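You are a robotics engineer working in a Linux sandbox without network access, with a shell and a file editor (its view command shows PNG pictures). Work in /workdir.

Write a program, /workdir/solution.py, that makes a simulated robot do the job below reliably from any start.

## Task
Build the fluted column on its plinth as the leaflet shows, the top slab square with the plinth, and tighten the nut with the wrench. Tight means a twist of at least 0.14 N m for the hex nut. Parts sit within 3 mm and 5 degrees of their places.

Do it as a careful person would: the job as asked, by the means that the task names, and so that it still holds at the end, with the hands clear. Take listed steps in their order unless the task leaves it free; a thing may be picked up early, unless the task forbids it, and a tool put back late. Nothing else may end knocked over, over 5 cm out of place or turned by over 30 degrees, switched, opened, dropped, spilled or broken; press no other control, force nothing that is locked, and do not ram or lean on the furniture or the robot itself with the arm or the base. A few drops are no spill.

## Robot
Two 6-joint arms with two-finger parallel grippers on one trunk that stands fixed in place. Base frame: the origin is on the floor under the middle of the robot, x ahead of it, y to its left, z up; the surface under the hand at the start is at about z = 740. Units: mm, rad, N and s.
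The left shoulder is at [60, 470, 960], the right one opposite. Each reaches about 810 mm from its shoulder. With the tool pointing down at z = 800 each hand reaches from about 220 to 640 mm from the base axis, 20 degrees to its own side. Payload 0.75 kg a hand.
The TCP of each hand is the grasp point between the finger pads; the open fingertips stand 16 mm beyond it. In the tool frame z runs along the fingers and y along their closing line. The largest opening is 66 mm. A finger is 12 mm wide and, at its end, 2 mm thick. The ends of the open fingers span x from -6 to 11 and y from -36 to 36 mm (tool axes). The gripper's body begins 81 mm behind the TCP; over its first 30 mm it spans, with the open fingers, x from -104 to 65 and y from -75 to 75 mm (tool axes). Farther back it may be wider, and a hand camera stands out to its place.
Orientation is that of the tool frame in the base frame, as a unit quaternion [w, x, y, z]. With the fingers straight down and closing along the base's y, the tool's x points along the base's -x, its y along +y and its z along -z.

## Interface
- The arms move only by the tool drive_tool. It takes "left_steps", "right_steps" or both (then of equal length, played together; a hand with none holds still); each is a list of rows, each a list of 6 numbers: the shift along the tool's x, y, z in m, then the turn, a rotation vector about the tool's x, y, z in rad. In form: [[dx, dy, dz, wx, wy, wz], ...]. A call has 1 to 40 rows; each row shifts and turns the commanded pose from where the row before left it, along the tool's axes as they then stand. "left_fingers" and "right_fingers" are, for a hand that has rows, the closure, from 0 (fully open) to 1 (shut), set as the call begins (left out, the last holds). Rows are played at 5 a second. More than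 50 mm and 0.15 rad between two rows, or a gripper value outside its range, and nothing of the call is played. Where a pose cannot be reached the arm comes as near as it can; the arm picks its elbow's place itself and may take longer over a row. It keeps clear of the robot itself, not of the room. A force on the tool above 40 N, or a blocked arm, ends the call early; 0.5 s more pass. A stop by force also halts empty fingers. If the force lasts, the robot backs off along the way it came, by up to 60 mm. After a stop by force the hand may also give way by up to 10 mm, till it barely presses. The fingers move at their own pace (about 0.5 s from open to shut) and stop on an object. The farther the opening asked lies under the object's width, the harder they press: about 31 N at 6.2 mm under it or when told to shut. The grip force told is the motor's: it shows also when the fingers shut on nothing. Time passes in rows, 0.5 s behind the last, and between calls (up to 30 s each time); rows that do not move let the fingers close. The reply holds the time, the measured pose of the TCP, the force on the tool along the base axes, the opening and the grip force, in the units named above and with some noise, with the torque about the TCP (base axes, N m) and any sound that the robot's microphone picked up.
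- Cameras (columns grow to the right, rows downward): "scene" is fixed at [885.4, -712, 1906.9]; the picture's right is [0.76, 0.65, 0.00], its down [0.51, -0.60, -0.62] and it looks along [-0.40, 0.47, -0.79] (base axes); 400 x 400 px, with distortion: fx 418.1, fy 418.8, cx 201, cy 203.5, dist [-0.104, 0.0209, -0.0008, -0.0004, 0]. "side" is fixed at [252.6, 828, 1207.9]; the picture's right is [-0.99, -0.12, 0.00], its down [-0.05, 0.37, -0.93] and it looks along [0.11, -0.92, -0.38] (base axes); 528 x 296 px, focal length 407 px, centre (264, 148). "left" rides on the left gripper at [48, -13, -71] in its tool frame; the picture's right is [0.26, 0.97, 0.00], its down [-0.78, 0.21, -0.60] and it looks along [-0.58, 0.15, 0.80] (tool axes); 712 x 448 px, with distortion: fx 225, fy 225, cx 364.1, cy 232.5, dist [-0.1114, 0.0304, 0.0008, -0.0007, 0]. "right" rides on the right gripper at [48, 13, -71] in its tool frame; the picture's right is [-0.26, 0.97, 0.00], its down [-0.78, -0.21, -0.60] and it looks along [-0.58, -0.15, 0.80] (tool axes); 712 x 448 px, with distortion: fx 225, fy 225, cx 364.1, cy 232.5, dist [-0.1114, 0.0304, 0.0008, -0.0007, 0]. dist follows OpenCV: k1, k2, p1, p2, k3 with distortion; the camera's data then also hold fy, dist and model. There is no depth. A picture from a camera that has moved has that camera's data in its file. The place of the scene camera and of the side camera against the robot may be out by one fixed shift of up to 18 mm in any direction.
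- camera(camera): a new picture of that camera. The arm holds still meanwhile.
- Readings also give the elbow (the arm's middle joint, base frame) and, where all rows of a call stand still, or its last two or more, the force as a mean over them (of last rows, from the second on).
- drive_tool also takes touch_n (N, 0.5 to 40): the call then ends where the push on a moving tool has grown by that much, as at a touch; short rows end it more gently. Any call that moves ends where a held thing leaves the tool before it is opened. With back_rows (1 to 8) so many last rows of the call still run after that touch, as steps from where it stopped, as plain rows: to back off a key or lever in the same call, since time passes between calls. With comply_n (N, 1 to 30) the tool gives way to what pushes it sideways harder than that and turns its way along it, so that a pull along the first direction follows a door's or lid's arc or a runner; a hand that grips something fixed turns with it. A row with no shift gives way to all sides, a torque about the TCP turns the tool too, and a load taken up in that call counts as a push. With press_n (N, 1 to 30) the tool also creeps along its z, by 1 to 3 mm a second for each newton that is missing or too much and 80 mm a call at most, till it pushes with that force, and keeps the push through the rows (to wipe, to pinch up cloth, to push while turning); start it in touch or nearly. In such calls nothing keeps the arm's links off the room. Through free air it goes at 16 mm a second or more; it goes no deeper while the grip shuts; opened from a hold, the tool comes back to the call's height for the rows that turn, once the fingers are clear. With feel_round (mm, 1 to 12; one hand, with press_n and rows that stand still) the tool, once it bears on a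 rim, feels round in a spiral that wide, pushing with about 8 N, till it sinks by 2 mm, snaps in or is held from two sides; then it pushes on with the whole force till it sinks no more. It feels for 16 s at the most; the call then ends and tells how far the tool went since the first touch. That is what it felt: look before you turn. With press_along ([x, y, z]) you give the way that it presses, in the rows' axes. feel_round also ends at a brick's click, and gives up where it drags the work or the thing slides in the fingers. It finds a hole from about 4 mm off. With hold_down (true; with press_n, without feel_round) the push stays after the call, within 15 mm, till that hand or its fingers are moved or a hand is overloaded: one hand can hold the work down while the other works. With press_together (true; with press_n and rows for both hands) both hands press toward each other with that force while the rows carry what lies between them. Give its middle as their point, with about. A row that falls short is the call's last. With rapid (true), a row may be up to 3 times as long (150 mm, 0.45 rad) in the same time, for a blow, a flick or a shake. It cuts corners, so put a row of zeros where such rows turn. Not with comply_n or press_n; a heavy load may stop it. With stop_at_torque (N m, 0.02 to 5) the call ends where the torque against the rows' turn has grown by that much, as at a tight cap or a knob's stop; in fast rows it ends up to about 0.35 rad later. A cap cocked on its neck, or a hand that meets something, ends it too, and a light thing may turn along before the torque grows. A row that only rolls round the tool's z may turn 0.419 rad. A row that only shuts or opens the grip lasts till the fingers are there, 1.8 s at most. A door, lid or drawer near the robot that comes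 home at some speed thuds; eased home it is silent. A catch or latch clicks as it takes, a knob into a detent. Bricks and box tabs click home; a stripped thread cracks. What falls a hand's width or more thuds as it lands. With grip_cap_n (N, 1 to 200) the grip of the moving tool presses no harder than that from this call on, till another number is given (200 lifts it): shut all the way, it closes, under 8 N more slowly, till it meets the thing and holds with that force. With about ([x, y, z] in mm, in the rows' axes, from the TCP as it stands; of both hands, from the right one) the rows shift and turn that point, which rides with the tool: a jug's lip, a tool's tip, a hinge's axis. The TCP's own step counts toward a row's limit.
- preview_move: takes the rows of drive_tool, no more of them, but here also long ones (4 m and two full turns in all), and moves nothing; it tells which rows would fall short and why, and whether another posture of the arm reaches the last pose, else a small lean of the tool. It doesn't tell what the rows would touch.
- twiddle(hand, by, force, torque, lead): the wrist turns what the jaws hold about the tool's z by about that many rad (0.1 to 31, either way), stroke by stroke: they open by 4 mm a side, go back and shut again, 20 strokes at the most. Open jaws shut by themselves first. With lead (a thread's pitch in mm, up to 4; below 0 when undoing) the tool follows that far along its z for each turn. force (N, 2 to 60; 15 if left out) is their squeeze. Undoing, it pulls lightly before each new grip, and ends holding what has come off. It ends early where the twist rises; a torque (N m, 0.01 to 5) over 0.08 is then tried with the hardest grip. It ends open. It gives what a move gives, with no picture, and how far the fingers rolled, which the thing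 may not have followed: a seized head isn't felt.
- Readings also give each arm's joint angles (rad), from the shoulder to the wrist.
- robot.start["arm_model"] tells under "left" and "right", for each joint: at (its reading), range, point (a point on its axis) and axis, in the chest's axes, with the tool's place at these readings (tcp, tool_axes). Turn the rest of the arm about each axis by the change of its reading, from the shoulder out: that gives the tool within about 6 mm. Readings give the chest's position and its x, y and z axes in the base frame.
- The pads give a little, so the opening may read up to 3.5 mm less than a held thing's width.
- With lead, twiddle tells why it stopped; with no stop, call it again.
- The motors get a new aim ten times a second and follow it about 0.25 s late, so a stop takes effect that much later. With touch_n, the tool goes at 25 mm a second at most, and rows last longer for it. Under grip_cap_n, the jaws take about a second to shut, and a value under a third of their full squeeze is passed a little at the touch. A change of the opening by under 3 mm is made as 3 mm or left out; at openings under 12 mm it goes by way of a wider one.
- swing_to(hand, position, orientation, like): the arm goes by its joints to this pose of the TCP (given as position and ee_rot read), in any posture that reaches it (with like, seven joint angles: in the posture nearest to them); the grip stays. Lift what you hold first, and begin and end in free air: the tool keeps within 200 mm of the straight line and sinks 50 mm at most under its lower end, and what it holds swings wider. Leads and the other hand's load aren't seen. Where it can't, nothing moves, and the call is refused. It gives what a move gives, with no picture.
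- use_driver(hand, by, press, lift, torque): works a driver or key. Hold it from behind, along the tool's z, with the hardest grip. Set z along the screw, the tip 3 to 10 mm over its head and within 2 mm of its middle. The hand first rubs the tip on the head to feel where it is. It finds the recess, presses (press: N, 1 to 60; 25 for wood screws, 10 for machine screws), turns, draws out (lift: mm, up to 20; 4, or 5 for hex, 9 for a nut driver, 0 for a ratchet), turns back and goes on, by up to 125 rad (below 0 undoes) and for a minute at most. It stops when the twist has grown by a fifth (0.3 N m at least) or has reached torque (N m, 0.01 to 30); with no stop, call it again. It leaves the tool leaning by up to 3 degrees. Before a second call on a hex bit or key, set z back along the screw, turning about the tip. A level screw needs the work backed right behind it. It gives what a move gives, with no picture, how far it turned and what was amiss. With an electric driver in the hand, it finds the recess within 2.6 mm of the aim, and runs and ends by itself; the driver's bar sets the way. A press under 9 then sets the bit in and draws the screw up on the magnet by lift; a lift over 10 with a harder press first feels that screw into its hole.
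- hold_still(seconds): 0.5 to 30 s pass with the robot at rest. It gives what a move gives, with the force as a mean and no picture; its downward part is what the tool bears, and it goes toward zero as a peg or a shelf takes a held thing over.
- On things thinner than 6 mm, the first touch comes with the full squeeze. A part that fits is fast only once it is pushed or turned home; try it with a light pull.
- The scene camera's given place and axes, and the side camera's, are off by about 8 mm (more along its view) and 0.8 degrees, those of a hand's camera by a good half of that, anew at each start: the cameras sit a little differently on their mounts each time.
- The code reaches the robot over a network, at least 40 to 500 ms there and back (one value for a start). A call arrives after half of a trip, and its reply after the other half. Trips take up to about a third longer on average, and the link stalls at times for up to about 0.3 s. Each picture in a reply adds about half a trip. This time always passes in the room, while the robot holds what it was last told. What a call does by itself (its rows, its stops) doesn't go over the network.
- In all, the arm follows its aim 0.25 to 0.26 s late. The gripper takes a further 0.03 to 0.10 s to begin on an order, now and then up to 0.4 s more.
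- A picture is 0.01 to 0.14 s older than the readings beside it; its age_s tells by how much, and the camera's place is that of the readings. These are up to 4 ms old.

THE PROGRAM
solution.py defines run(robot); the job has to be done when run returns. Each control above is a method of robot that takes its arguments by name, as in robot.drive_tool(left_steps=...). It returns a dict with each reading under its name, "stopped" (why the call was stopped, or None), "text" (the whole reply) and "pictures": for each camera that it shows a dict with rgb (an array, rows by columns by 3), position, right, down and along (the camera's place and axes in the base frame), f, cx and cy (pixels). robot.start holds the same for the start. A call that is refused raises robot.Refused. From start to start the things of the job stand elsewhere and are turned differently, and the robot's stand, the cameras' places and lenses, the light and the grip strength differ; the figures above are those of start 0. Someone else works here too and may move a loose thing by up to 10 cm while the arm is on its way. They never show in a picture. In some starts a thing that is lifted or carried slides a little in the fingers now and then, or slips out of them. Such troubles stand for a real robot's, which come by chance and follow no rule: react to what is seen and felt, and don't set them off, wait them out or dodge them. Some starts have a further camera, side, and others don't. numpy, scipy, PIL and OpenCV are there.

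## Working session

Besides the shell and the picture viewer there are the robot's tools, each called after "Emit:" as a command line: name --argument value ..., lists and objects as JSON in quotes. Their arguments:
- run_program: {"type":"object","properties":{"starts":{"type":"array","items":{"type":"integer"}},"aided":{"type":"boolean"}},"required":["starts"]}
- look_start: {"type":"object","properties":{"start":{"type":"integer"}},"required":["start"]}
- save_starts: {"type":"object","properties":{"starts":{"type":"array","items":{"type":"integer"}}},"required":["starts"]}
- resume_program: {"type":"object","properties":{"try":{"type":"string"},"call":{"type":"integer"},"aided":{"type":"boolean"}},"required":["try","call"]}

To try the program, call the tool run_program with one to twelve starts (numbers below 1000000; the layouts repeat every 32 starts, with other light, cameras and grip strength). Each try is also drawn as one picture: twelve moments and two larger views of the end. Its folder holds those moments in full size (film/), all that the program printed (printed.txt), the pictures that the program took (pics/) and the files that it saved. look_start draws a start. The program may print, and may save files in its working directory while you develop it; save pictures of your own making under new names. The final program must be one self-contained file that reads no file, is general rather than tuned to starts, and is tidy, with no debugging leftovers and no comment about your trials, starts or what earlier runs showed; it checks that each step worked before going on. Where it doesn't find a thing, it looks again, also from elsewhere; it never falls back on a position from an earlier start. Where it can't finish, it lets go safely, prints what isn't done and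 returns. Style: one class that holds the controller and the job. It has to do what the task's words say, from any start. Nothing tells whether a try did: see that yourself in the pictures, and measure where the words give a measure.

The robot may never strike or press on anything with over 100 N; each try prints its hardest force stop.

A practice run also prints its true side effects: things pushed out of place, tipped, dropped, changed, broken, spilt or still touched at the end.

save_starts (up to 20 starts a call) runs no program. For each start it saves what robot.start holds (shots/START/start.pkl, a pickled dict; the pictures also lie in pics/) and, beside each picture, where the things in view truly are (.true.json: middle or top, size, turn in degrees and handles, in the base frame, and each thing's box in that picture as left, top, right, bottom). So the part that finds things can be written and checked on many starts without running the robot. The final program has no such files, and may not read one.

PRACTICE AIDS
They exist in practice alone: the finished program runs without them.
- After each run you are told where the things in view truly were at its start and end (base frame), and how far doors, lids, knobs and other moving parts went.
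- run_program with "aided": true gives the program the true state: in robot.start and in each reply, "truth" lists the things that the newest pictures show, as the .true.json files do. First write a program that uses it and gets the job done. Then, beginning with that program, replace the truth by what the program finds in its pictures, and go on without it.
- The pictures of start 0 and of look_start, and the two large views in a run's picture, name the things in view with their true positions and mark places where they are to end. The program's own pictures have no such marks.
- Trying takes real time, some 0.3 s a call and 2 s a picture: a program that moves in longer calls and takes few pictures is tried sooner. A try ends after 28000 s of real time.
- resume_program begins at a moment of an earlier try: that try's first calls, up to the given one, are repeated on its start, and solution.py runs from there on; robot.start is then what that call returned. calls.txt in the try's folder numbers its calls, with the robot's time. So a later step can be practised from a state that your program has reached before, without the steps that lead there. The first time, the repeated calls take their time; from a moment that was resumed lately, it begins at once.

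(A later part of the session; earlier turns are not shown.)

```bash
cd /workdir && cat src/10_geom.py src/15_hand.py
```

```text
"""Builds the fluted column and tightens its nut.  Units: mm, rad, N; poses are 4 x 4 matrices."""
import functools
import itertools
from types import SimpleNamespace as Record

import cv2
import numpy as np
from scipy import ndimage
from scipy.optimize import linear_sum_assignment
from scipy.spatial.transform import Rotation

cv2.setNumThreads(1)
deg = np.radians
UP = np.array([0.0, 0.0, 1.0])
SIDE = {"left": 1, "right": -1}
OTHER = {"left": "right", "right": "left"}
TABLE = 740.0


# ---------------------------------------------------------------- poses

def unit(v):
    v = np.asarray(v, float)
    return v / (np.linalg.norm(v, axis=-1, keepdims=True) + 1e-12)


def wrap(angle, period=2 * np.pi):
    return (angle + period / 2) % period - period / 2


def shift(x=0.0, y=0.0, z=0.0):
    T = np.eye(4)
    T[:3, 3] = x, y, z
    return T


def turn(axis, angle):
    T = np.eye(4)
    i, j = (axis + 1) % 3, (axis + 2) % 3
    T[i, i] = T[j, j] = np.cos(angle)
    T[j, i] = np.sin(angle)
    T[i, j] = -T[j, i]
    return T


def rot_x(angle):
    return turn(0, angle)


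def rot_y(angle):
    return turn(1, angle)


def rot_z(angle):
    return turn(2, angle)


def frame(origin, z, y):
    """The pose at origin with this z axis and a y axis as near to y as may be."""
    T = shift(*origin)
    T[:3, 2] = unit(z)
    T[:3, 0] = unit(np.cross(y, z))
    T[:3, 1] = np.cross(T[:3, 2], T[:3, 0])
    return T


def inv(T):
    out = np.eye(4)
    out[:3, :3] = T[:3, :3].T
    out[:3, 3] = -T[:3, :3].T @ T[:3, 3]
    return out


def apply(T, points):
    return np.asarray(points) @ T[:3, :3].T + T[:3, 3]


def twist_pose(six):
    T = shift(*six[:3])
    T[:3, :3] = cv2.Rodrigues(np.array(six[3:], float))[0]
    return T


def pose_twist(T):
    return np.r_[T[:3, 3], Rotation.from_matrix(T[:3, :3]).as_rotvec()]


def between(A, B, share):
    return A @ twist_pose(pose_twist(inv(A) @ B) * share)


def gap(A, B):
    """Distance and angle between two poses."""
    six = pose_twist(inv(A) @ B)
    return np.linalg.norm(six[:3]), np.linalg.norm(six[3:])


def heading(T):
    return np.arctan2(T[1, 0], T[0, 0])


DOWN = rot_y(np.pi)


# ---------------------------------------------------------------- the arms

UPPER_ARM, ELBOW_OFFSET, FOREARM, HAND = 300.0, 59.55, 300.0, 199.7
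JOINT_LOW = np.array([-3.054, -1.815, 0.035, -3.054, -1.833, -3.054])
JOINT_HIGH = np.array([3.054, 1.222, 3.107, 3.054, 2.199, 3.054])
JOINT_LEVERS = np.array([600.0, 550, 400, 220, 250, 110])
MOST_FOLDED = 3.2
SHOULDER = {hand: np.array([60.0, 470.0 * s, 960.0]) for hand, s in SIDE.items()}
MOUNT = {hand: shift(48.1, -12.7 * s, -70.9) @ rot_z(deg(165.17) * s) @ rot_y(deg(36.63)) @ rot_z(-np.pi / 2)
         for hand, s in SIDE.items()}


def arm_frames(hand, q):
    """The frames behind each of the six joints; the last is the tool's."""
    s = SIDE[hand]
    waist = shift(*SHOULDER[hand]) @ rot_z(-s * q[0])
    upper = waist @ rot_y(q[1])
    elbow = upper @ shift(ELBOW_OFFSET, 0, UPPER_ARM) @ rot_y(q[2])
    roll = elbow @ shift(z=FOREARM) @ rot_z(-s * q[3])
    wrist = roll @ rot_y(q[4])
    return waist, upper, elbow, roll, wrist, wrist @ rot_z(-s * q[5]) @ shift(z=HAND)


def forward(hand, q):
    return arm_frames(hand, q)[5]


def jacobian(hand, q):
    """Shift of the TCP and turn of the tool (base axes) for each radian of each joint."""
    frames = np.array(arm_frames(hand, q))
    axes = frames[np.arange(6), :3, [2, 1, 1, 2, 1, 2]] * np.array([-SIDE[hand], 1, 1, -SIDE[hand], 1, -SIDE[hand]])[:, None]
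    return np.vstack([np.cross(axes, frames[5, :3, 3] - frames[:, :3, 3]).T, axes.T])


def turns(axis, angles):
    R = np.zeros((len(angles), 3, 3))
    i, j = (axis + 1) % 3, (axis + 2) % 3
    R[:, axis, axis] = 1
    R[:, i, i] = R[:, j, j] = np.cos(angles)
    R[:, j, i] = np.sin(angles)
    R[:, i, j] = -R[:, j, i]
    return R


def inverse(hand, poses):
    """Joint angles (elbow up, wrist bent forward) for one tool pose or a stack of them; NaN where too far."""
    s, T = SIDE[hand], np.reshape(poses, (-1, 4, 4))
    x, y, z = (T[:, :3, 3] - HAND * T[:, :3, 2] - SHOULDER[hand]).T
    link, lean = np.hypot(ELBOW_OFFSET, UPPER_ARM), np.arctan2(ELBOW_OFFSET, UPPER_ARM)
    cosine = (x * x + y * y + z * z - link ** 2 - FOREARM ** 2) / (2 * link * FOREARM)
    bend = np.arccos(np.where(np.abs(cosine) <= 1, cosine, np.nan))
    q1, q3 = -s * np.arctan2(y, x), bend + lean
    q2 = np.arctan2(np.hypot(x, y), z) - np.arctan2(FOREARM * np.sin(bend), link + FOREARM * cosine) - lean
    M = turns(1, -q2 - q3) @ turns(2, s * q1) @ T[:, :3, :3]
    Q = np.c_[q1, q2, q3, -s * np.arctan2(M[:, 1, 2], M[:, 0, 2]), np.arccos(np.clip(M[:, 2, 2], -1, 1)),
              -s * np.arctan2(M[:, 2, 1], -M[:, 2, 0])]
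    return Q.reshape(np.shape(poses)[:-2] + (6,))


def ease(Q):
    """How far (rad) the arm is from its limits, from being stretched or folded up, and from a straight wrist."""
    spare = np.minimum(Q - JOINT_LOW, JOINT_HIGH - Q).min(-1) - 0.05
    posture = np.minimum(np.minimum(Q[..., 2] - 0.36, MOST_FOLDED - Q[..., 2] + Q[..., 1]), Q[..., 4] - 0.17)
    return np.nan_to_num(np.minimum(spare, posture), nan=-1.0)


def ease_along(Q):
    """The least ease along ways of joint angles (last but one axis); -1 where the wrist would have to jump."""
    jump = np.nan_to_num(np.abs(np.diff(Q, axis=-2))).max((-1, -2), initial=0)
    return np.where(jump > 0.9, -1.0, ease(Q).min(-1))


# ---------------------------------------------------------------- the hand cameras

class View:
    """A hand camera's picture, with both arms' motor angles and openings at that time."""

    def __init__(self, hand, picture, joints, widths, errors):
        self.hand, self.joints, self.widths = hand, joints, widths
        self.rgb = np.ascontiguousarray(picture["rgb"][:, :, :3])
        self.focal = np.array([picture["f"], picture.get("fy", picture["f"])], float)
        self.centre = np.array([picture["cx"], picture["cy"]], float) - 0.5
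        self.dist = np.array(picture.get("dist", np.zeros(5)), float)
        self.adopt(errors)

    def adopt(self, errors):
        """Works out where the tools and the camera were, and which pixels the own fingers leave clear."""
        self.tools = {hand: forward(hand, self.joints[hand] + errors[hand][:6]) for hand in SIDE}
        self.pose = self.camera_pose(errors[self.hand])
        self.eye = self.pose[:3, 3]
        covered = np.zeros(self.rgb.shape[:2], np.uint8)
        for side in (-1, 1):
            corners = np.array(finger_sections(self.widths[self.hand], side))
            points = apply(self.tools[self.hand], np.linspace(corners[:-1], corners[1:], 8).reshape(-1, 3))
            pixels = self.project(points[(points - self.eye) @ self.pose[:3, 2] > 2])
            cv2.fillConvexPoly(covered, cv2.convexHull(np.clip(pixels, -3000, 3000).astype(np.int32)), 1)
        rim = 9 if errors[self.hand].any() else 45
        self.clear = cv2.dilate(covered, np.ones((rim, rim), np.uint8)) == 0

    def move(self, T):
        """Takes the camera and its hand to have stood elsewhere."""
        self.pose, self.tools[self.hand] = T @ self.pose, T @ self.tools[self.hand]
        self.eye = self.pose[:3, 3]

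    def tones(self):
        """Brightness and two colour differences, on a scale on which light and shade count alike."""
        r, g, b = np.log(cv2.GaussianBlur(self.rgb.astype(np.float32), (0, 0), 0.6) + 25).transpose(2, 0, 1)
        return np.dstack([(r + g + b) / 3, 1.6 * (r - g), 0.8 * (g - b)])

    def camera_pose(self, errors):
        """The camera's pose, given six offsets of the joints and six of the camera on its mount."""
        return forward(self.hand, self.joints[self.hand] + errors[:6]) @ MOUNT[self.hand] @ twist_pose(errors[6:])

    def project(self, points):
        """Pixels of points in the base frame; far outside the picture for what lies behind or beside it."""
        local = (points - self.eye) @ self.pose[:3, :3]
        depth = np.maximum(local[..., 2], 1e-3)
        x, y = local[..., 0] / depth, local[..., 1] / depth
        r2 = np.minimum(x * x + y * y, 6.0)
        k1, k2, p1, p2, k3 = self.dist
        radial = 1 + r2 * (k1 + r2 * (k2 + r2 * k3))
        x, y = np.clip(x, -20, 20), np.clip(y, -20, 20)
        return np.stack([x * radial + 2 * p1 * x * y + p2 * (r2 + 2 * x * x),
                         y * radial + p1 * (r2 + 2 * y * y) + 2 * p2 * x * y], -1) * self.focal + self.centre

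    def bearings(self, pixels):
        """Unit rays through pixels, in the camera's axes."""
        flat = (np.asarray(pixels, float).reshape(-1, 1, 2) - self.centre) / self.focal
        ideal = cv2.undistortPointsIter(flat, np.eye(3), self.dist, None, None, (3, 30, 1e-8))[:, 0]
        return unit(np.c_[ideal, np.ones(len(ideal))])

    def rays(self, pixels):
        return self.bearings(pixels) @ self.pose[:3, :3].T

    def shows(self, pixels, margin=0):
        """Which pixels lie in the picture and clear of the fingers."""
        height, width = self.clear.shape
        u, v = np.moveaxis(np.round(pixels).astype(int), -1, 0)
        inside = (u >= margin) & (u < width - margin) & (v >= margin) & (v < height - margin)
        return inside & self.clear[np.clip(v, 0, height - 1), np.clip(u, 0, width - 1)]


ERROR_PRIOR = np.r_[deg([0.6, 0.6, 0.6, 2.0, 2.0, 3.0]), 4.0, 4.0, 4.0, deg([0.45, 0.45, 0.45])]


def match_features(views):
    """Pairs of rays (camera axes) on the same feature in two views: first view, second view, ray, ray."""
    sift = cv2.SIFT_create(1300, contrastThreshold=0.015)
    features = []
    for view in views:
        points, codes = sift.detectAndCompute(cv2.cvtColor(view.rgb, cv2.COLOR_RGB2GRAY), view.clear.astype(np.uint8))
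        if codes is None or len(codes) < 10:
            features.append(None)
            continue
        pixels = np.array([p.pt for p in points]) - 0.25
        features.append((view.bearings(pixels), np.sqrt(codes / codes.sum(1, keepdims=True))))
    pairs = []
    for (i, a), (j, b) in itertools.combinations(enumerate(features), 2):
        if a is None or b is None or views[i].pose[:3, 2] @ views[j].pose[:3, 2] < 0.2:
            continue
        likeness = a[1] @ b[1].T
        best = likeness.argmax(1)
        two = 1 - np.partition(likeness, -2, axis=1)[:, -2:]
        keep = np.nonzero((two[:, 1] < 0.6 * two[:, 0]) & (likeness.argmax(0)[best] == np.arange(len(best))))[0]
        pairs.append((np.full(len(keep), i), np.full(len(keep), j), a[0][keep], b[0][best[keep]]))
    return [np.concatenate(column) for column in zip(*pairs)]


def calibrate_arms(views):
    """Finds both arms' joint offsets and camera mounts, such that rays on the same feature meet."""
    first, second, ray_a, ray_b = match_features(views)
    owner = np.array([list(SIDE).index(view.hand) for view in views])
    prior = np.tile(ERROR_PRIOR, 2)

    def misses(errors):
        poses = np.array([view.camera_pose(errors.reshape(2, 12)[k]) for view, k in zip(views, owner)])
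        a = np.einsum("nij,nj->ni", poses[first, :3, :3], ray_a)
        b = np.einsum("nij,nj->ni", poses[second, :3, :3], ray_b)
        base = unit(poses[second, :3, 3] - poses[first, :3, 3])
        normal_a, normal_b = np.cross(base, a), np.cross(base, b)
        return 225 * (normal_a * b).sum(1) / np.sqrt((normal_a ** 2).sum(1) + (normal_b ** 2).sum(1) + 0.01)

    errors = np.zeros(24)
    for step, scale in enumerate(np.r_[np.geomspace(12, 0.5, 14), [0.5] * 6]):
        miss = misses(errors)
        if step % 4 == 0:
            slope = np.array([(misses(errors + 1e-3 * row) - miss) / 1e-3 for row in np.diag(prior)]).T
        weight = 1 / (1 + (miss / scale) ** 2) ** 2 / scale ** 2 / 4
        normal = slope.T @ (slope * weight[:, None]) + np.eye(24)
        errors -= prior * np.linalg.solve(normal, slope.T @ (weight * miss) + errors / prior)
    return dict(zip(SIDE, errors.reshape(2, 12))), int((np.abs(misses(errors)) < 0.7).sum())


# ---------------------------------------------------------------- the gripper's shape

OPEN = 66.0
TIP = np.array([3.3, 0.0, 16.0])
TIP_HALF = 5.8
# Sections of a finger: z, least and greatest x, inner and outer y beyond half the opening.
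FINGER = np.array([(-75, -24, 24, 7.5, 27), (-55, -27, 29, 7.5, 27), (-45, -24, 29, 6.3, 25), (-33, -20.5, 21, 5, 22),
                   (16, -2.5, 9.1, 0.2, 1.6)])


def finger_sections(width, side):
    sections = []
    for z, x0, x1, inner, outer in FINGER:
        y0, y1 = sorted((side * (width / 2 + inner), side * (width / 2 + outer)))
        sections.append([(x0, y0, z), (x1, y0, z), (x1, y1, z), (x0, y1, z)])
    return sections


def finger_balls():
    balls = []
    for z, count in (15, 3), (10, 3), (2, 3), (-7, 3), (-19, 3), (-35, 3), (-58, 3):
        x0, x1, inner, outer = (np.interp(z, FINGER[:, 0], column) for column in FINGER.T[1:])
        radius = (outer - inner) * 0.58
        balls += [(x, (inner + outer) / 2, z, radius) for x in np.linspace(x0 + 0.8 * radius, x1 - 0.8 * radius, count)]
    return np.array(balls)


FINGER_BALLS = finger_balls()
BODY_BALLS = np.array([(x, y, -93, 22) for x in (-11, 11) for y in (-60, -30, 0, 30, 60)]
                      + [(0, y, -128, 38) for y in (-20, 20)] + [(0, 0, -165, 40), (50, -13, -78, 15),
                                                                 (-48, 0, -122, 30), (-82, 0, -118, 34)], float)


def hand_balls(hand, width):
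    """Balls (x, y, z and radius, in tool axes) that cover the gripper at this opening."""
    finger = FINGER_BALLS + [0, width / 2, 0, 0]
    return np.vstack([finger, finger * [1, -1, 1, 1], BODY_BALLS * [1, SIDE[hand], 1, 1]])
```

```bash
cd /workdir && cat src/20_plan.py src/30_parts.py
```

```text
# ---------------------------------------------------------------- room for the arms

def solid(pose, half, rounding=0.0, wall=None):
    """An obstacle: a box with rounded upright edges; with wall, only a shell that thick about its sides."""
    return Record(pose=pose, half=np.array(half, float), rounding=rounding, wall=wall)


def moved(solids, pose):
    return [solid(pose @ s.pose, s.half, s.rounding, s.wall) for s in solids]


def distance_to(thing, points):
    local = np.abs((points - thing.pose[:3, 3]) @ thing.pose[:3, :3])
    dx, dy = local[..., 0] - thing.half[0] + thing.rounding, local[..., 1] - thing.half[1] + thing.rounding
    side = np.hypot(np.maximum(dx, 0), np.maximum(dy, 0)) + np.minimum(np.maximum(dx, dy), 0) - thing.rounding
    if thing.wall is not None:
        side = np.abs(side + thing.wall / 2) - thing.wall / 2
    dz = local[..., 2] - thing.half[2]
    return np.hypot(np.maximum(side, 0), np.maximum(dz, 0)) + np.minimum(np.maximum(side, dz), 0)


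def clearances(points, radii, solids, far):
    """How far each ball is from the nearest solid, far at most."""
    flat, radii = points.reshape(-1, 3), np.broadcast_to(radii, points.shape[:-1]).ravel()
    least, x, y, z = np.full(len(flat), float(far)), *flat.T.copy()
    reach = radii + far
    for thing in solids:
        middle, half = thing.pose[:3, 3], np.abs(thing.pose[:3, :3]) @ thing.half
        near = np.nonzero((z - reach < middle[2] + half[2]) & (np.abs(x - middle[0]) < half[0] + reach)
                          & (np.abs(y - middle[1]) < half[1] + reach))[0]
        if len(near):
            least[near] = np.minimum(least[near], distance_to(thing, flat[near]) - radii[near])
    return least.reshape(points.shape[:-1])


def batch_frames(hand, Q):
    """Elbow, wrist and tool axes for many sets of joint angles."""
    s = SIDE[hand]
    upper = turns(2, -s * Q[:, 0]) @ turns(1, Q[:, 1])
    elbow = SHOULDER[hand] + upper @ [ELBOW_OFFSET, 0, UPPER_ARM]
    fore = upper @ turns(1, Q[:, 2])
    wrist = elbow + FOREARM * fore[:, :, 2]
    return elbow, wrist, fore @ turns(2, -s * Q[:, 3]) @ turns(1, Q[:, 4]) @ turns(2, -s * Q[:, 5])


ARM_SHARES = np.array([0.0, 0.2, 0.35, 0.5, 0.62, 0.74, 0.87, 1.0])
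ARM_RADII = np.array([45.0, 35, 35, 38, 42, 42, 42, 42])


def body_points(hand, Q, balls):
    """Centres (one set for each row of Q) and radii of the balls on the tool and along the forearm."""
    elbow, wrist, R = batch_frames(hand, np.atleast_2d(Q))
    tool = wrist[:, None] + (balls[:, :3] + [0, 0, HAND]) @ R.transpose(0, 2, 1)
    arm = elbow[:, None] + (wrist - elbow)[:, None] * ARM_SHARES[:, None]
    return np.concatenate([tool, arm], 1), np.r_[balls[:, 3], ARM_RADII]


def arm_solids(hand, q, width):
    """An arm at these joint angles, as an obstacle for the other."""
    _, upper, elbow, _, _, tool = arm_frames(hand, q)
    return ([solid(upper @ shift(20, 0, 150), (60, 45, 190), 20), solid(elbow @ shift(z=150), (45, 45, 195), 30)]
            + moved([solid(shift(z=-150), (40, 45, 50), 25), solid(shift(z=-92), (30, 78, 20)),
                     solid(shift(-20, 0, -108), (88, 26, 42)), solid(shift(z=-50), (28, width / 2 + 27, 25)),
                     solid(shift(2, 0, -5), (15, width / 2 + 14, 21))], tool))


class Room:
    """What one arm, with its load, has to keep clear of."""

    def __init__(self, hand, balls, solids):
        self.hand, self.balls = hand, balls
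        self.solids = solids + [solid(shift(*SHOULDER[hand] - [0, 0, 60]), (75, 75, 110), 75)]

    def clearance(self, Q, far=45.0):
        """The least distance to anything, at most far, for each set of joint angles."""
        return clearances(*body_points(self.hand, Q, self.balls), self.solids, far).min(1)

    def path(self, start, goal, rng, margin):
        """Waypoints from start to goal; the margin kept dwindles to what the ends have. None if none is found."""
        ends = np.array([start, goal])
        end_points, end_room = body_points(self.hand, ends, self.balls)[0], self.clearance(ends) - 1.0

        def is_free(a, b):
            Q = np.linspace(a, b, int(np.abs(b - a) @ JOINT_LEVERS / 14) + 2)
            for part in (Q[2::4], Q[0::4], Q[1::2]):
                if len(part):
                    points, radii = body_points(self.hand, part, self.balls)
                    gone = np.linalg.norm(points[:, None] - end_points, axis=3)
                    wanted = np.minimum((end_room[:, None] + 0.2 * np.maximum(gone - 12, 0)).min(1), margin)
                    if (clearances(points, radii, self.solids, margin + 1) < wanted).any():
                        return False
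            return (Q[:, 2] - Q[:, 1] < max(MOST_FOLDED, (ends[:, 2] - ends[:, 1]).max() + 0.01)).all()

        if is_free(start, goal):
            return [start, goal]
        trees = [[(start, None)], [(goal, None)]]
        low = np.maximum(ends.min(0) - [0.4, 0.9, 0.7, 0.7, 0.7, 0.5], JOINT_LOW + 0.1)
        high = np.minimum(ends.max(0) + [0.4, 0.2, 0.5, 0.7, 0.7, 0.5], JOINT_HIGH - 0.1)
        low[2], low[4] = max(low[2], 0.45), max(low[4], 0.3)

        def grow(tree, target, stride):
            parent = int(np.argmin(np.abs(np.array([q for q, _ in tree]) - target) @ JOINT_LEVERS))
            q = tree[parent][0]
            step = q + (target - q) * min(1.0, stride / (np.abs(target - q) @ JOINT_LEVERS + 1e-6))
            if not is_free(q, step):
                return False
            tree.append((step, parent))
            return True

        for tree in trees:
            for lift in [0, -0.15, 0.1, 0, 0, 0], [0, -0.4, 0.2, 0, 0, 0], [0, -0.4, 0.55, 0, 0, 0]:
                grow(tree, np.clip(tree[0][0] + lift, low, high), 1e6)
        for attempt in range(500):
            tree, other = trees[attempt % 2], trees[1 - attempt % 2]
            if ((attempt < 2 or grow(tree, rng.uniform(low, high), rng.choice([60, 200, 600])))
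                    and grow(other, tree[-1][0], 1e6)):
                halves = []
                for branch in trees:
                    node, half = len(branch) - 1, []
                    while node is not None:
                        half.append(branch[node][0])
                        node = branch[node][1]
                    halves.append(half)
                return shorten(halves[0][::-1] + halves[1][1:], is_free, rng)
        return None


def shorten(path, is_free, rng):
    for attempt in range(16):
        k = 0
        while attempt % 5 == 0 and k < len(path) - 2:
            if is_free(path[k], path[k + 2]):
                del path[k + 1]
            else:
                k += 1
        if len(path) == 2:
            break
        k, share = rng.integers(1, len(path) - 1), rng.uniform(0.2, 0.8)
        corner = path[k] + (path[k - 1] * share + path[k + 1] * (1 - share) - path[k]) * rng.uniform(0.1, 0.6, 6)
        if is_free(path[k - 1], corner) and is_free(corner, path[k + 1]):
            path[k] = corner
    return path


BACK_OFF = 42.0


class Station:
    """One hand taking a part from a place, or bringing it there along a way; rates each grasp of the part."""

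    def __init__(self, hand, kind, way, solids, play, extra=0.0):
        self.hand, self.kind, self.way, self.solids, self.play = hand, kind, way, solids, play
        tools = np.array(way) @ np.array([hold.tool for hold in kind.grasps])[:, None]
        self.Q = inverse(hand, np.concatenate([tools] + [tools[:, -1:] @ shift(z=-BACK_OFF * k / 3) for k in (1, 2, 3)], 1))
        spare = ease_along(self.Q)
        stretch = 0.2 / np.sin(np.maximum(np.nan_to_num(self.Q[:, len(way) - 1, 2]) - 0.196, 0.1) / 2)
        self.bound = np.where(spare > 0.01, 0.25 / (np.abs(spare) + 0.03) + stretch, np.inf) + extra
        self.costs = {}

    def cost(self, k):
        if k not in self.costs:
            balls = hand_balls(self.hand, self.kind.grasps[k].width + 2 * self.play)
            balls[:, 3] += np.minimum(0.06 * (TIP[2] - balls[:, 2]), 8)
            room = Room(self.hand, balls, self.solids).clearance(self.Q[k], 12).min()
            self.costs[k] = self.bound[k] + 4 / (room + 0.5) if room > 0.3 else np.inf
        return self.costs[k]


def best_carry(takes, puts, patience=400):
    """The cheapest way to carry a part from one of these stations to one of those, in one grasp; None if none."""
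    pairs = [(take, put) for take in takes for put in puts if take.hand == put.hand]
    if not pairs:
        return None
    own = np.array([hold.cost for hold in takes[0].kind.grasps])
    bounds = np.array([take.bound + put.bound + own for take, put in pairs])
    best = None
    for index in np.argsort(bounds, axis=None):
        pair, k = divmod(index, len(own))
        if bounds[pair, k] + 0.7 >= (best.cost if best else np.inf) or patience < 0:
            break
        take, put = pairs[pair]
        patience -= (k not in take.costs) + (k not in put.costs)
        if take.cost(k) < np.inf and take.cost(k) + put.cost(k) + own[k] < (best.cost if best else np.inf):
            best = Record(cost=take.cost(k) + put.cost(k) + own[k], hand=take.hand, grasp=take.kind.grasps[k],
                          play=take.play, start=take.way[-1], way=put.way, staged=False)
    return best


def carry_costs(takes, choices):
    """The cost of the best carry to each of several lists of stations; a fixed high one where it takes two grasps."""
    carries = [best_carry(takes, puts, 60) for puts in choices]
    return [min(carry.cost, 12.0) if carry else 12.0 for carry in carries]


def cheapest(stations, count):
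    """For each hand and grasp, the least cost among these stations."""
    costs = {hand: np.full(count, np.inf) for hand in SIDE}
    for station in stations:
        for k in np.nonzero(station.bound + 0.3 < costs[station.hand])[0]:
            costs[station.hand][k] = min(costs[station.hand][k], station.cost(k))
    return costs


# ---------------------------------------------------------------- the parts

@functools.lru_cache(maxsize=None)
def hand_mesh(width):
    return make_mesh(*[loft(finger_sections(width, side)) for side in (-1, 1)], block(-24, 24, -75, 75, -110, -75),
                     block(-35, 35, -35, 35, -220, -110))


def placed(part, pose):
    return apply(pose, part[0]), part[1]


def bulge(reach, radius):
    return [(reach - radius * (1 - np.cos(a)), radius * (1 + np.sin(a))) for a in np.linspace(-np.pi / 2, np.pi / 2, 9)]


STAVE_LENGTH, COLLAR, STAVE_HALF = 162.0, 125.3, 6.3
SHAFT_OUTLINE = np.array([(0, 11.4), (0, -11.4), (9.7, -15.6), (11.3, -10.6), (12.3, -5.3), (12.6, 0), (12.3, 5.3),
                          (11.3, 10.6), (9.7, 15.6)]) - [STAVE_HALF, 0]
TENON_OUTLINE = np.array([(0, 11.4), (0, -11.4), (7, -14.4), (8.45, -9.8), (9.35, -4.9), (9.65, 0), (9.35, 4.9),
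                          (8.45, 9.8), (7, 14.4)]) - [STAVE_HALF, 0]
PLINTH_TOP, STEP_TOP, BOSS_TOP, ROD_TOP, SLOT_RADIUS = 24.0, 28.0, 47.0, 210.0, 35.3
TENON_TOP, COLLAR_TOP = STEP_TOP + STAVE_LENGTH, STEP_TOP + COLLAR
NUT_HEIGHT, NUT_HALF, PITCH, HEAD_HEIGHT = 6.5, 6.5, 1.25, 5.8
HANDLE = rot_z(deg(166.2)) @ shift(y=2.9)
ROUND = 16
BOARD, BOARD_TOP, RAIL_TOP, PEG = shift(-155, 22.5), 5.0, 17.0, shift(-130, -45)


def spanner_mesh():
    """The origin is where the nut sits in the open jaw, whose mouth faces along x."""
    outer = [(8.8, 7.5), (7.2, 10.5), (2.9, 13.1), (-3.3, 13.9), (-9.5, 12.2), (-15, 5.8), (-16.5, -3), (-12.5, -10.8),
             (-6.3, -14.8), (0.4, -14.7), (5.8, -11.9), (9.4, -7.6)]
    inner = [(9, 6.6), (6, 6.6), (2, 6.6), (-2, 6.6), (-4.8, 6.6), (-7.9, 2.8), (-7.9, -2.8), (-5.2, -6.6), (-3, -6.6),
             (1, -6.6), (6, -6.6), (9.4, -6.6)]
    head = loft([[(*i, 0), (*i, HEAD_HEIGHT), (*o, HEAD_HEIGHT), (*o, 0)] for i, o in zip(inner, outer)])
    handle = loft([[(x, -w, 2.2), (x, w, 2.2), (x, w, 4.6), (x, -w, 4.6)] for x, w in ((15, 9), (33, 6.9), (142, 5.6))])
    eye = turned([(6.7, 1), (10.2, 1), (10.2, 7.4), (6.7, 7.4)], count=20)
    return make_mesh(head, placed(handle, HANDLE), placed(eye, HANDLE @ shift(151.8)))


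def plinth_mesh():
    corner = 1 / np.cos(np.pi / 8)
    boss = turned([(28.4 * corner, STEP_TOP), (28.4 * corner, 42), (26.2 * corner, BOSS_TOP - 0.3)], False, 8, np.pi / 8)
    rod = turned([(3.7, BOSS_TOP), (3.7, 192.9), (4, 193), (4, ROD_TOP - 1), (3, ROD_TOP)], False, 16)
    strips = [placed(block(60.5, 74.7, -52, 52, 1, 15.2), rot_z(k * np.pi / 2)) for k in range(4)]
    return make_mesh(block(-60.2, 60.2, -60.2, 60.2, 1, PLINTH_TOP), turned([(41.2, PLINTH_TOP), (41.2, STEP_TOP)], False),
                     boss, rod, *strips)


def grasps(point, closing, width, steepest, cost=0.0, beyond=0.0, lowest=None):
    """Holds with the fingertips at this point, the tool leaning about the closing line.

    Their lower corner goes no deeper than the level lowest, which is the point's unless given."""
    holds = []
    for lean, flip in itertools.product(deg(np.arange(-steepest, steepest + 1, 10)), (-1, 1)):
        rise = max(TIP_HALF * abs(np.sin(lean)) - (0 if lowest is None else point[2] - lowest), 0)
        tip = frame(point, -UP, np.multiply(closing, flip)) @ shift(z=-rise) @ rot_y(lean) @ shift(z=beyond * abs(np.sin(lean)))
        holds.append(Record(tool=tip @ shift(*-TIP), width=width, lean=lean, cost=cost + 0.6 * lean ** 2 + 0.8 * max(lean - 0.3, 0)))
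    return holds


def ring_kind(name, mesh, inner, outer, height, level, lowest, rounding=None, turns=ROUND):
    rim = circle((inner + outer) / 2, 20)
    balls = np.c_[at_height(rim, height / 2), np.full(20, np.hypot(outer - inner, height) / 2)]
    body = solid(shift(z=height / 2), (outer, outer, height / 2), outer if rounding is None else rounding, outer - inner)
    return Record(name=name, mesh=mesh, solids=[body], balls=balls, height=height, turns=turns, inner=inner, outer=outer,
                  grasps=grasps(((inner + outer) / 2, 0, level), (1, 0, 0), outer - inner, 50, lowest=lowest))


# turns: in how many ways a part can lie turned about its z and look the same.
BASE_RING = ring_kind("base ring", make_mesh(turned([(42.3, 0), *bulge(57.8, 7.7), (49.2, 15.5), (49.2, 19.6), (42.3, 19.6)])),
                      42.3, 57.8, 20.0, 4.0, 2.0)
NECK_RING = ring_kind("neck ring", make_mesh(turned([(39.4, 0), *bulge(49.4, 4.7), (39.4, 9.4)])), 39.4, 49.4, 10.0, 2.5, 1.8)
FLARED_RING = ring_kind("flared ring", make_mesh(turned([(39.3, 0), (45.5, 0), (55, 13.5), (55, 15.8), (39.3, 15.8)])),
                        39.3, 55.0, 16.0, 9.0, 7.0)
SLAB = ring_kind("top slab", make_mesh(pierced(circle(57.2 * np.sqrt(2), 4, -np.pi / 4), 39.3, 14, 12)),
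                 39.3, 57.2, 14.0, 6.0, 5.0, rounding=0.0, turns=4)
SLAB.balls = np.vstack([SLAB.balls, np.c_[circle(66, 4, np.pi / 4), [7] * 4, [16] * 4]])
SLAB_TOP = COLLAR_TOP + NECK_RING.height + FLARED_RING.height + SLAB.height
STAVE = Record(
    name="stave", height=STAVE_LENGTH, turns=1,
    mesh=make_mesh(loft([at_height(SHAFT_OUTLINE, 0), at_height(SHAFT_OUTLINE, COLLAR),
                         at_height(TENON_OUTLINE, COLLAR + 0.2), at_height(TENON_OUTLINE, STAVE_LENGTH)])),
    solids=[solid(shift(z=COLLAR / 2), (STAVE_HALF, 14.8, COLLAR / 2), 3), solid(shift(-1.5, 0, 143.6), (4.8, 12.8, 18.4), 1)],
    balls=np.array([(0, y, z, 9) for y in (-7, 7) for z in np.linspace(8, 154, 8)], float),
    grasps=grasps((-1.5, 0, 152), (1, 0, 0), 9.6, 70) + grasps((0.7, 0, 152), (0, 1, 0), 28.8, 80, cost=1.5, beyond=3.5))
STRAP_TOP = SLAB_TOP + 5
STRAP = Record(
    name="strap", height=5.0, turns=2, mesh=make_mesh(pierced([(52, -14), (52, 14), (-52, 14), (-52, -14)], 4.3, 4.8, 4)),
    solids=[solid(shift(z=2.5), (52, 14, 2.5))],
    balls=np.array([(x, y, 2.5, 7.5) for x in np.linspace(-45, 45, 6) for y in (-7, 7)]),
    grasps=[hold for x in (0, -14, 14) for hold in grasps((x, 0, 0.6), (0, 1, 0), 28.0, 50, abs(x) / 7)],
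    tugs=[hold for x in (-47, -36, 36, 47) for hold in grasps((x, 0, 0.6), (0, 1, 0), 28.0, 50)])
NUT = Record(
    name="nut", height=NUT_HEIGHT, turns=6, solids=[solid(shift(z=3.2), (7, 7, 3.2), 7)], balls=np.array([(0, 0, 3.2, 7.0)]),
    mesh=make_mesh(pierced(circle(NUT_HALF / np.cos(np.pi / 6), 6, -np.pi / 6), 4, NUT_HEIGHT - 0.2, 4)),
    grasps=grasps((0, 0, 1.0), (1, 0, 0), 2 * NUT_HALF, 50))
SPANNER = Record(
    name="spanner", height=HEAD_HEIGHT, turns=1, mesh=spanner_mesh(),
    solids=[solid(shift(-3.5, 0, 3), (13.5, 14.5, 3), 13), solid(HANDLE @ shift(88, 0, 3.5), (74, 7, 3))],
    balls=np.c_[apply(HANDLE, [(x, 0, 3.5) for x in np.linspace(0, 152, 9)]), [15, 10, 8, 8, 8, 8, 8, 8, 11]],
    grasps=[hold for x, cost in ((75, 0), (95, 0.7)) for hold in grasps(apply(HANDLE, (x, 0, 0.3)), HANDLE[:3, 1], 12.5, 50, cost)])
PLINTH = Record(
    name="plinth", turns=4, mesh=plinth_mesh(),
    solids=[solid(shift(z=7.5), (75, 52, 7.5)), solid(shift(z=7.5), (52, 75, 7.5)), solid(shift(z=12), (60, 60, PLINTH_TOP - 12)),
            solid(shift(z=BOSS_TOP / 2), (27.8, 27.8, BOSS_TOP / 2), 22), solid(shift(z=ROD_TOP / 2), (4, 4, ROD_TOP / 2), 4)])
HOLDERS = [solid(BOARD, (45, 92.5, BOARD_TOP)), solid(PEG, (4.7, 4.7, 18.5), 4.7), solid(PEG, (2.2, 2.2, 23), 2.2),
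           solid(shift(-155, 10), (42.5, 5, RAIL_TOP)), solid(shift(-155, 90), (42.5, 5, RAIL_TOP))]
FURNITURE = [solid(shift(450, 0, TABLE - 50), (900, 1100, 50)), solid(shift(-50, 0, 802), (228, 620, 33))]
```

```bash
cd /workdir && cat src/25_mesh.py
```

```text
# ---------------------------------------------------------------- shapes, and fitting them to pictures

def loft(sections, closed=False):
    """Triangles over anticlockwise outlines that run from below, round the outside, upward."""
    sections = np.array(sections, float)
    count, n = sections.shape[:2]
    k = np.arange(n)
    triangles = []
    for a in range(count if closed else count - 1):
        low, high = a * n, (a + 1) % count * n
        triangles += [np.c_[low + k, low + (k + 1) % n, high + (k + 1) % n], np.c_[low + k, high + (k + 1) % n, high + k]]
    if not closed:
        fan = np.c_[np.zeros(n - 2, int), k[1:-1], k[2:]]
        triangles += [fan[:, ::-1], fan + (count - 1) * n]
    return sections.reshape(-1, 3), np.vstack(triangles)


def at_height(outline, z):
    return np.c_[outline, np.full(len(outline), z)]


def circle(radius, count=48, phase=0.0):
    angles = np.arange(count) * 2 * np.pi / count + phase
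    return radius * np.c_[np.cos(angles), np.sin(angles)]


def block(x0, x1, y0, y1, z0, z1):
    return loft([at_height([(x0, y0), (x1, y0), (x1, y1), (x0, y1)], z) for z in (z0, z1)])


def turned(profile, closed=True, count=48, phase=0.0):
    return loft([at_height(circle(r, count, phase), z) for r, z in profile], closed)


def pierced(corners, radius, height, per_side):
    """A plate with these corners and a round hole in its middle."""
    corners = np.array(corners, float)
    rim = np.vstack([np.linspace(a, b, per_side, endpoint=False) for a, b in zip(corners, np.roll(corners, -1, 0))])
    hole = circle(radius, len(rim), np.arctan2(*rim[per_side // 2, ::-1]) - np.pi / len(corners))
    return loft([at_height(hole, 0), at_height(rim, 0), at_height(rim, height), at_height(hole, height)], closed=True)


def make_mesh(*parts):
    """Joins lofts and lists each edge with the two triangles beside it."""
    starts = np.cumsum([0] + [len(points) for points, _ in parts])
    points = np.vstack([points for points, _ in parts])
    triangles = np.vstack([part[1] + start for part, start in zip(parts, starts)])
    a, b, c = points[triangles].transpose(1, 0, 2)
    normals = unit(np.cross(b - a, c - a))
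    ends = np.sort(triangles[:, [0, 1, 1, 2, 2, 0]].reshape(-1, 2), axis=1)
    order = np.lexsort(ends.T)
    sides = (order // 3).reshape(-1, 2)
    return Record(points=points, triangles=triangles, normals=normals, edges=ends[order[::2]], sides=sides,
                  sharp=(normals[sides[:, 0]] * normals[sides[:, 1]]).sum(1) < np.cos(deg(38)),
                  middle=(points.min(0) + points.max(0)) / 2, radius=np.linalg.norm(np.ptp(points, axis=0)) / 2)


def hidden_by(mesh, pose, eye, points, slack=1.2):
    """Which points (base frame) the mesh at this pose hides from the eye."""
    back = inv(pose)
    eye, rays = apply(back, eye), apply(back, points) - apply(back, eye)
    lengths = np.linalg.norm(rays, axis=1)
    near = np.linalg.norm(np.cross(rays, mesh.middle - eye), axis=1) < mesh.radius * lengths
    hidden = np.zeros(len(points), bool)
    if near.any():
        a, b, c = (mesh.points[mesh.triangles] - eye).transpose(1, 0, 2)
        facing = (a * mesh.normals).sum(1) < 0
        a, b, c, normals, rays = a[facing], b[facing], c[facing], mesh.normals[facing], rays[near]
        through = (rays @ np.cross(a, b).T <= 0) & (rays @ np.cross(b, c).T <= 0) & (rays @ np.cross(c, a).T <= 0)
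        before = (rays @ normals.T) * (1 - slack / lengths[near])[:, None] < (a * normals).sum(1)
        hidden[near] = (through & before).any(1)
    return hidden


def visible_edges(view, mesh, pose, spacing=4.0, blockers=()):
    """Points (the mesh's axes) about spacing pixels apart on the outline and the creases that the view shows."""
    eye = apply(inv(pose), view.eye)
    start, stop = mesh.points[mesh.edges[:, 0]], mesh.points[mesh.edges[:, 1]]
    facing = np.einsum("nkj,nj->nk", mesh.normals[mesh.sides], unit(eye - start))
    outline = (facing[:, 0] > 0) != (facing[:, 1] > 0)
    chosen = np.nonzero(outline | (mesh.sharp & (facing.min(1) > 0.08)))[0]
    pixels = view.project(apply(pose, mesh.points))
    lengths = np.minimum(np.linalg.norm(np.diff(pixels[mesh.edges[chosen]], axis=1)[:, 0], axis=1), 900) / spacing
    ends = np.cumsum(lengths)
    marks = np.arange(0.5, ends[-1] if len(ends) else 0)
    index = np.searchsorted(ends, marks)
    edge, share = chosen[index], 1 - (ends[index] - marks) / lengths[index]
    points = start[edge] + (stop - start)[edge] * share[:, None]
    world = apply(pose, points)
    pixels = view.project(world)
    keep = view.shows(pixels, 4)
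    for other, place in [(mesh, pose)] + list(blockers):
        keep[keep] = ~hidden_by(other, place, view.eye, world[keep])
    edge, share, points, world, pixels = edge[keep], share[keep], points[keep], world[keep], pixels[keep]
    along = unit(view.project(world + 0.5 * unit(stop - start)[edge] @ pose[:3, :3].T) - pixels)
    across = along[:, ::-1] * [1, -1]
    outward = view.project(world + 0.5 * mesh.normals[mesh.sides[edge]].sum(1) @ pose[:3, :3].T) - pixels
    across *= np.where((across * outward).sum(1) < 0, -1, 1)[:, None]
    return Record(points=points, pixels=pixels, across=across, outline=outline[edge], edge=edge, share=share)


def sample(image, pixels):
    flat = np.ascontiguousarray(pixels.reshape(-1, 2), np.float32)
    padded = np.resize(flat, (-(-len(flat) // 512), 512, 2)) if len(flat) else np.zeros((1, 1, 2), np.float32)
    values = cv2.remap(image, padded, None, cv2.INTER_LINEAR, borderMode=cv2.BORDER_REPLICATE)
    return values.reshape(-1, *image.shape[2:])[:len(flat)].reshape(pixels.shape[:-1] + image.shape[2:])


def edge_profiles(view, edges, reach):
    """Strength (0 to 1) of the picture's edges across each point, every half pixel out to reach."""
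    offsets = np.arange(-reach - 1, reach + 1.25, 0.5)
    along = edges.across[:, ::-1] * [1, -1]
    lines = edges.pixels[:, None] + edges.across[:, None] * offsets[:, None]
    colour = sum(sample(view.tones, lines + along[:, None] * step) for step in (-1.3, 0, 1.3)) / 3
    change = np.linalg.norm(colour[:, 4:] - colour[:, :-4], axis=2)
    return offsets[2:-2], change


def edge_candidates(view, edges, reach, count=4):
    """For each point the places (pixels across) and weights of the few clearest edges near it."""
    offsets, change = edge_profiles(view, edges, reach)
    left, middle, right = change[:, :-2], change[:, 1:-1], change[:, 2:]
    peaks = np.where((middle > left) & (middle >= right), middle, 0)
    places = offsets[1:-1] + 0.25 * (right - left) / np.maximum(2 * middle - left - right, 1e-6) * (peaks > 0)
    best = np.argsort(-peaks, axis=1)[:, :count]
    strength = np.take_along_axis(peaks, best, 1) ** 2
    return np.take_along_axis(places, best, 1), strength / (strength + CLEAR_EDGE ** 2)


CLEAR_EDGE = 0.09


def nearest_edges(places, weights, predicted, spread):
    """Soft choice among each point's candidates: the miss in pixels and how much it counts."""
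    miss = places - predicted[:, None]
    belief = weights * np.exp(-0.5 * (miss / spread) ** 2)
    total = belief.sum(1)
    return (belief * miss).sum(1) / (total + 1e-9), total / (total + 0.25), belief.max(1)


def fit_pose(mesh, pose, views, spread, reaches=(6, 3), blockers=(), spacing=4.0, carrier=None):
    """Moves the mesh until its edges lie on the pictures' edges.

    spread: how far (mm, rad, in the mesh's own axes) the pose may be off, or a matrix of six such ways.
    With a carrier, the pose is in that hand's axes.
    The score (0 to 1) is the share of its visible edges that the pictures bear out."""
    spread = np.diag(spread) if np.ndim(spread) == 1 else spread
    change, score, normal, count = np.zeros(6), 0.0, np.eye(6), 0
    for reach in reaches:
        slopes, places, weights = [], [], []
        for view in views:
            here = (view.tools[carrier] if carrier else np.eye(4)) @ pose @ twist_pose(spread @ change)
            other = OTHER[view.hand]
            edges = visible_edges(view, mesh, here, spacing, [*blockers, (hand_mesh(round(view.widths[other])), view.tools[other])])
            if len(edges.points):
                moved = [view.project(apply(here, edges.points + 0.2 * axis)) - edges.pixels for axis in np.eye(3)]
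                slope = np.einsum("knj,nj->nk", moved, edges.across) / 0.2
                slopes.append(np.c_[slope, np.cross(edges.points, slope)] @ spread)
                found = edge_candidates(view, edges, reach)
                places.append(found[0])
                weights.append(found[1])
        if not slopes:
            break
        slope, places, weights, step = np.vstack(slopes), np.vstack(places), np.vstack(weights), np.zeros(6)
        for width in np.geomspace(reach * 0.55, max(0.7, reach * 0.2), 7):
            miss, counts, _ = nearest_edges(places, weights, slope @ step, width)
            weighted = slope.T * counts / (2.0 * width ** 2 + 1)
            normal = weighted @ slope + np.eye(6)
            step += np.linalg.solve(normal, weighted @ miss - change - step)
        change += step
        score, count = nearest_edges(places, weights, slope @ step, 0.9)[2].mean(), len(slope)
    return Record(pose=pose @ twist_pose(spread @ change), score=score, count=count,
                  doubt=np.sqrt(np.diag(spread @ np.linalg.inv(normal) @ spread.T)))


def spread_about(pivot, spread):
    """The matrix for fit_pose of a spread that is given in the axes of pivot, a pose in the mesh's own."""
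    R, arm = pivot[:3, :3], np.cross(pivot[:3, 3], pivot[:3, :3].T).T
    return np.block([[R, arm], [np.zeros((3, 3)), R]]) * spread


def joined(things, pose):
    """One mesh, in the axes of this pose, of several (mesh, pose)."""
    return make_mesh(*[(apply(inv(pose) @ place, mesh.points), mesh.triangles) for mesh, place in things])


def best_fit(mesh, poses, views, spread, blockers=(), carrier=None):
    """The best of the fits that start from these poses."""
    rough = [fit_pose(mesh, pose, views, spread, (12, 6, 3), blockers, 7.0, carrier) for pose in poses]
    return fit_pose(mesh, max(rough, key=lambda fit: fit.score).pose, views, spread, (4, 3), blockers, 4.0, carrier)
```

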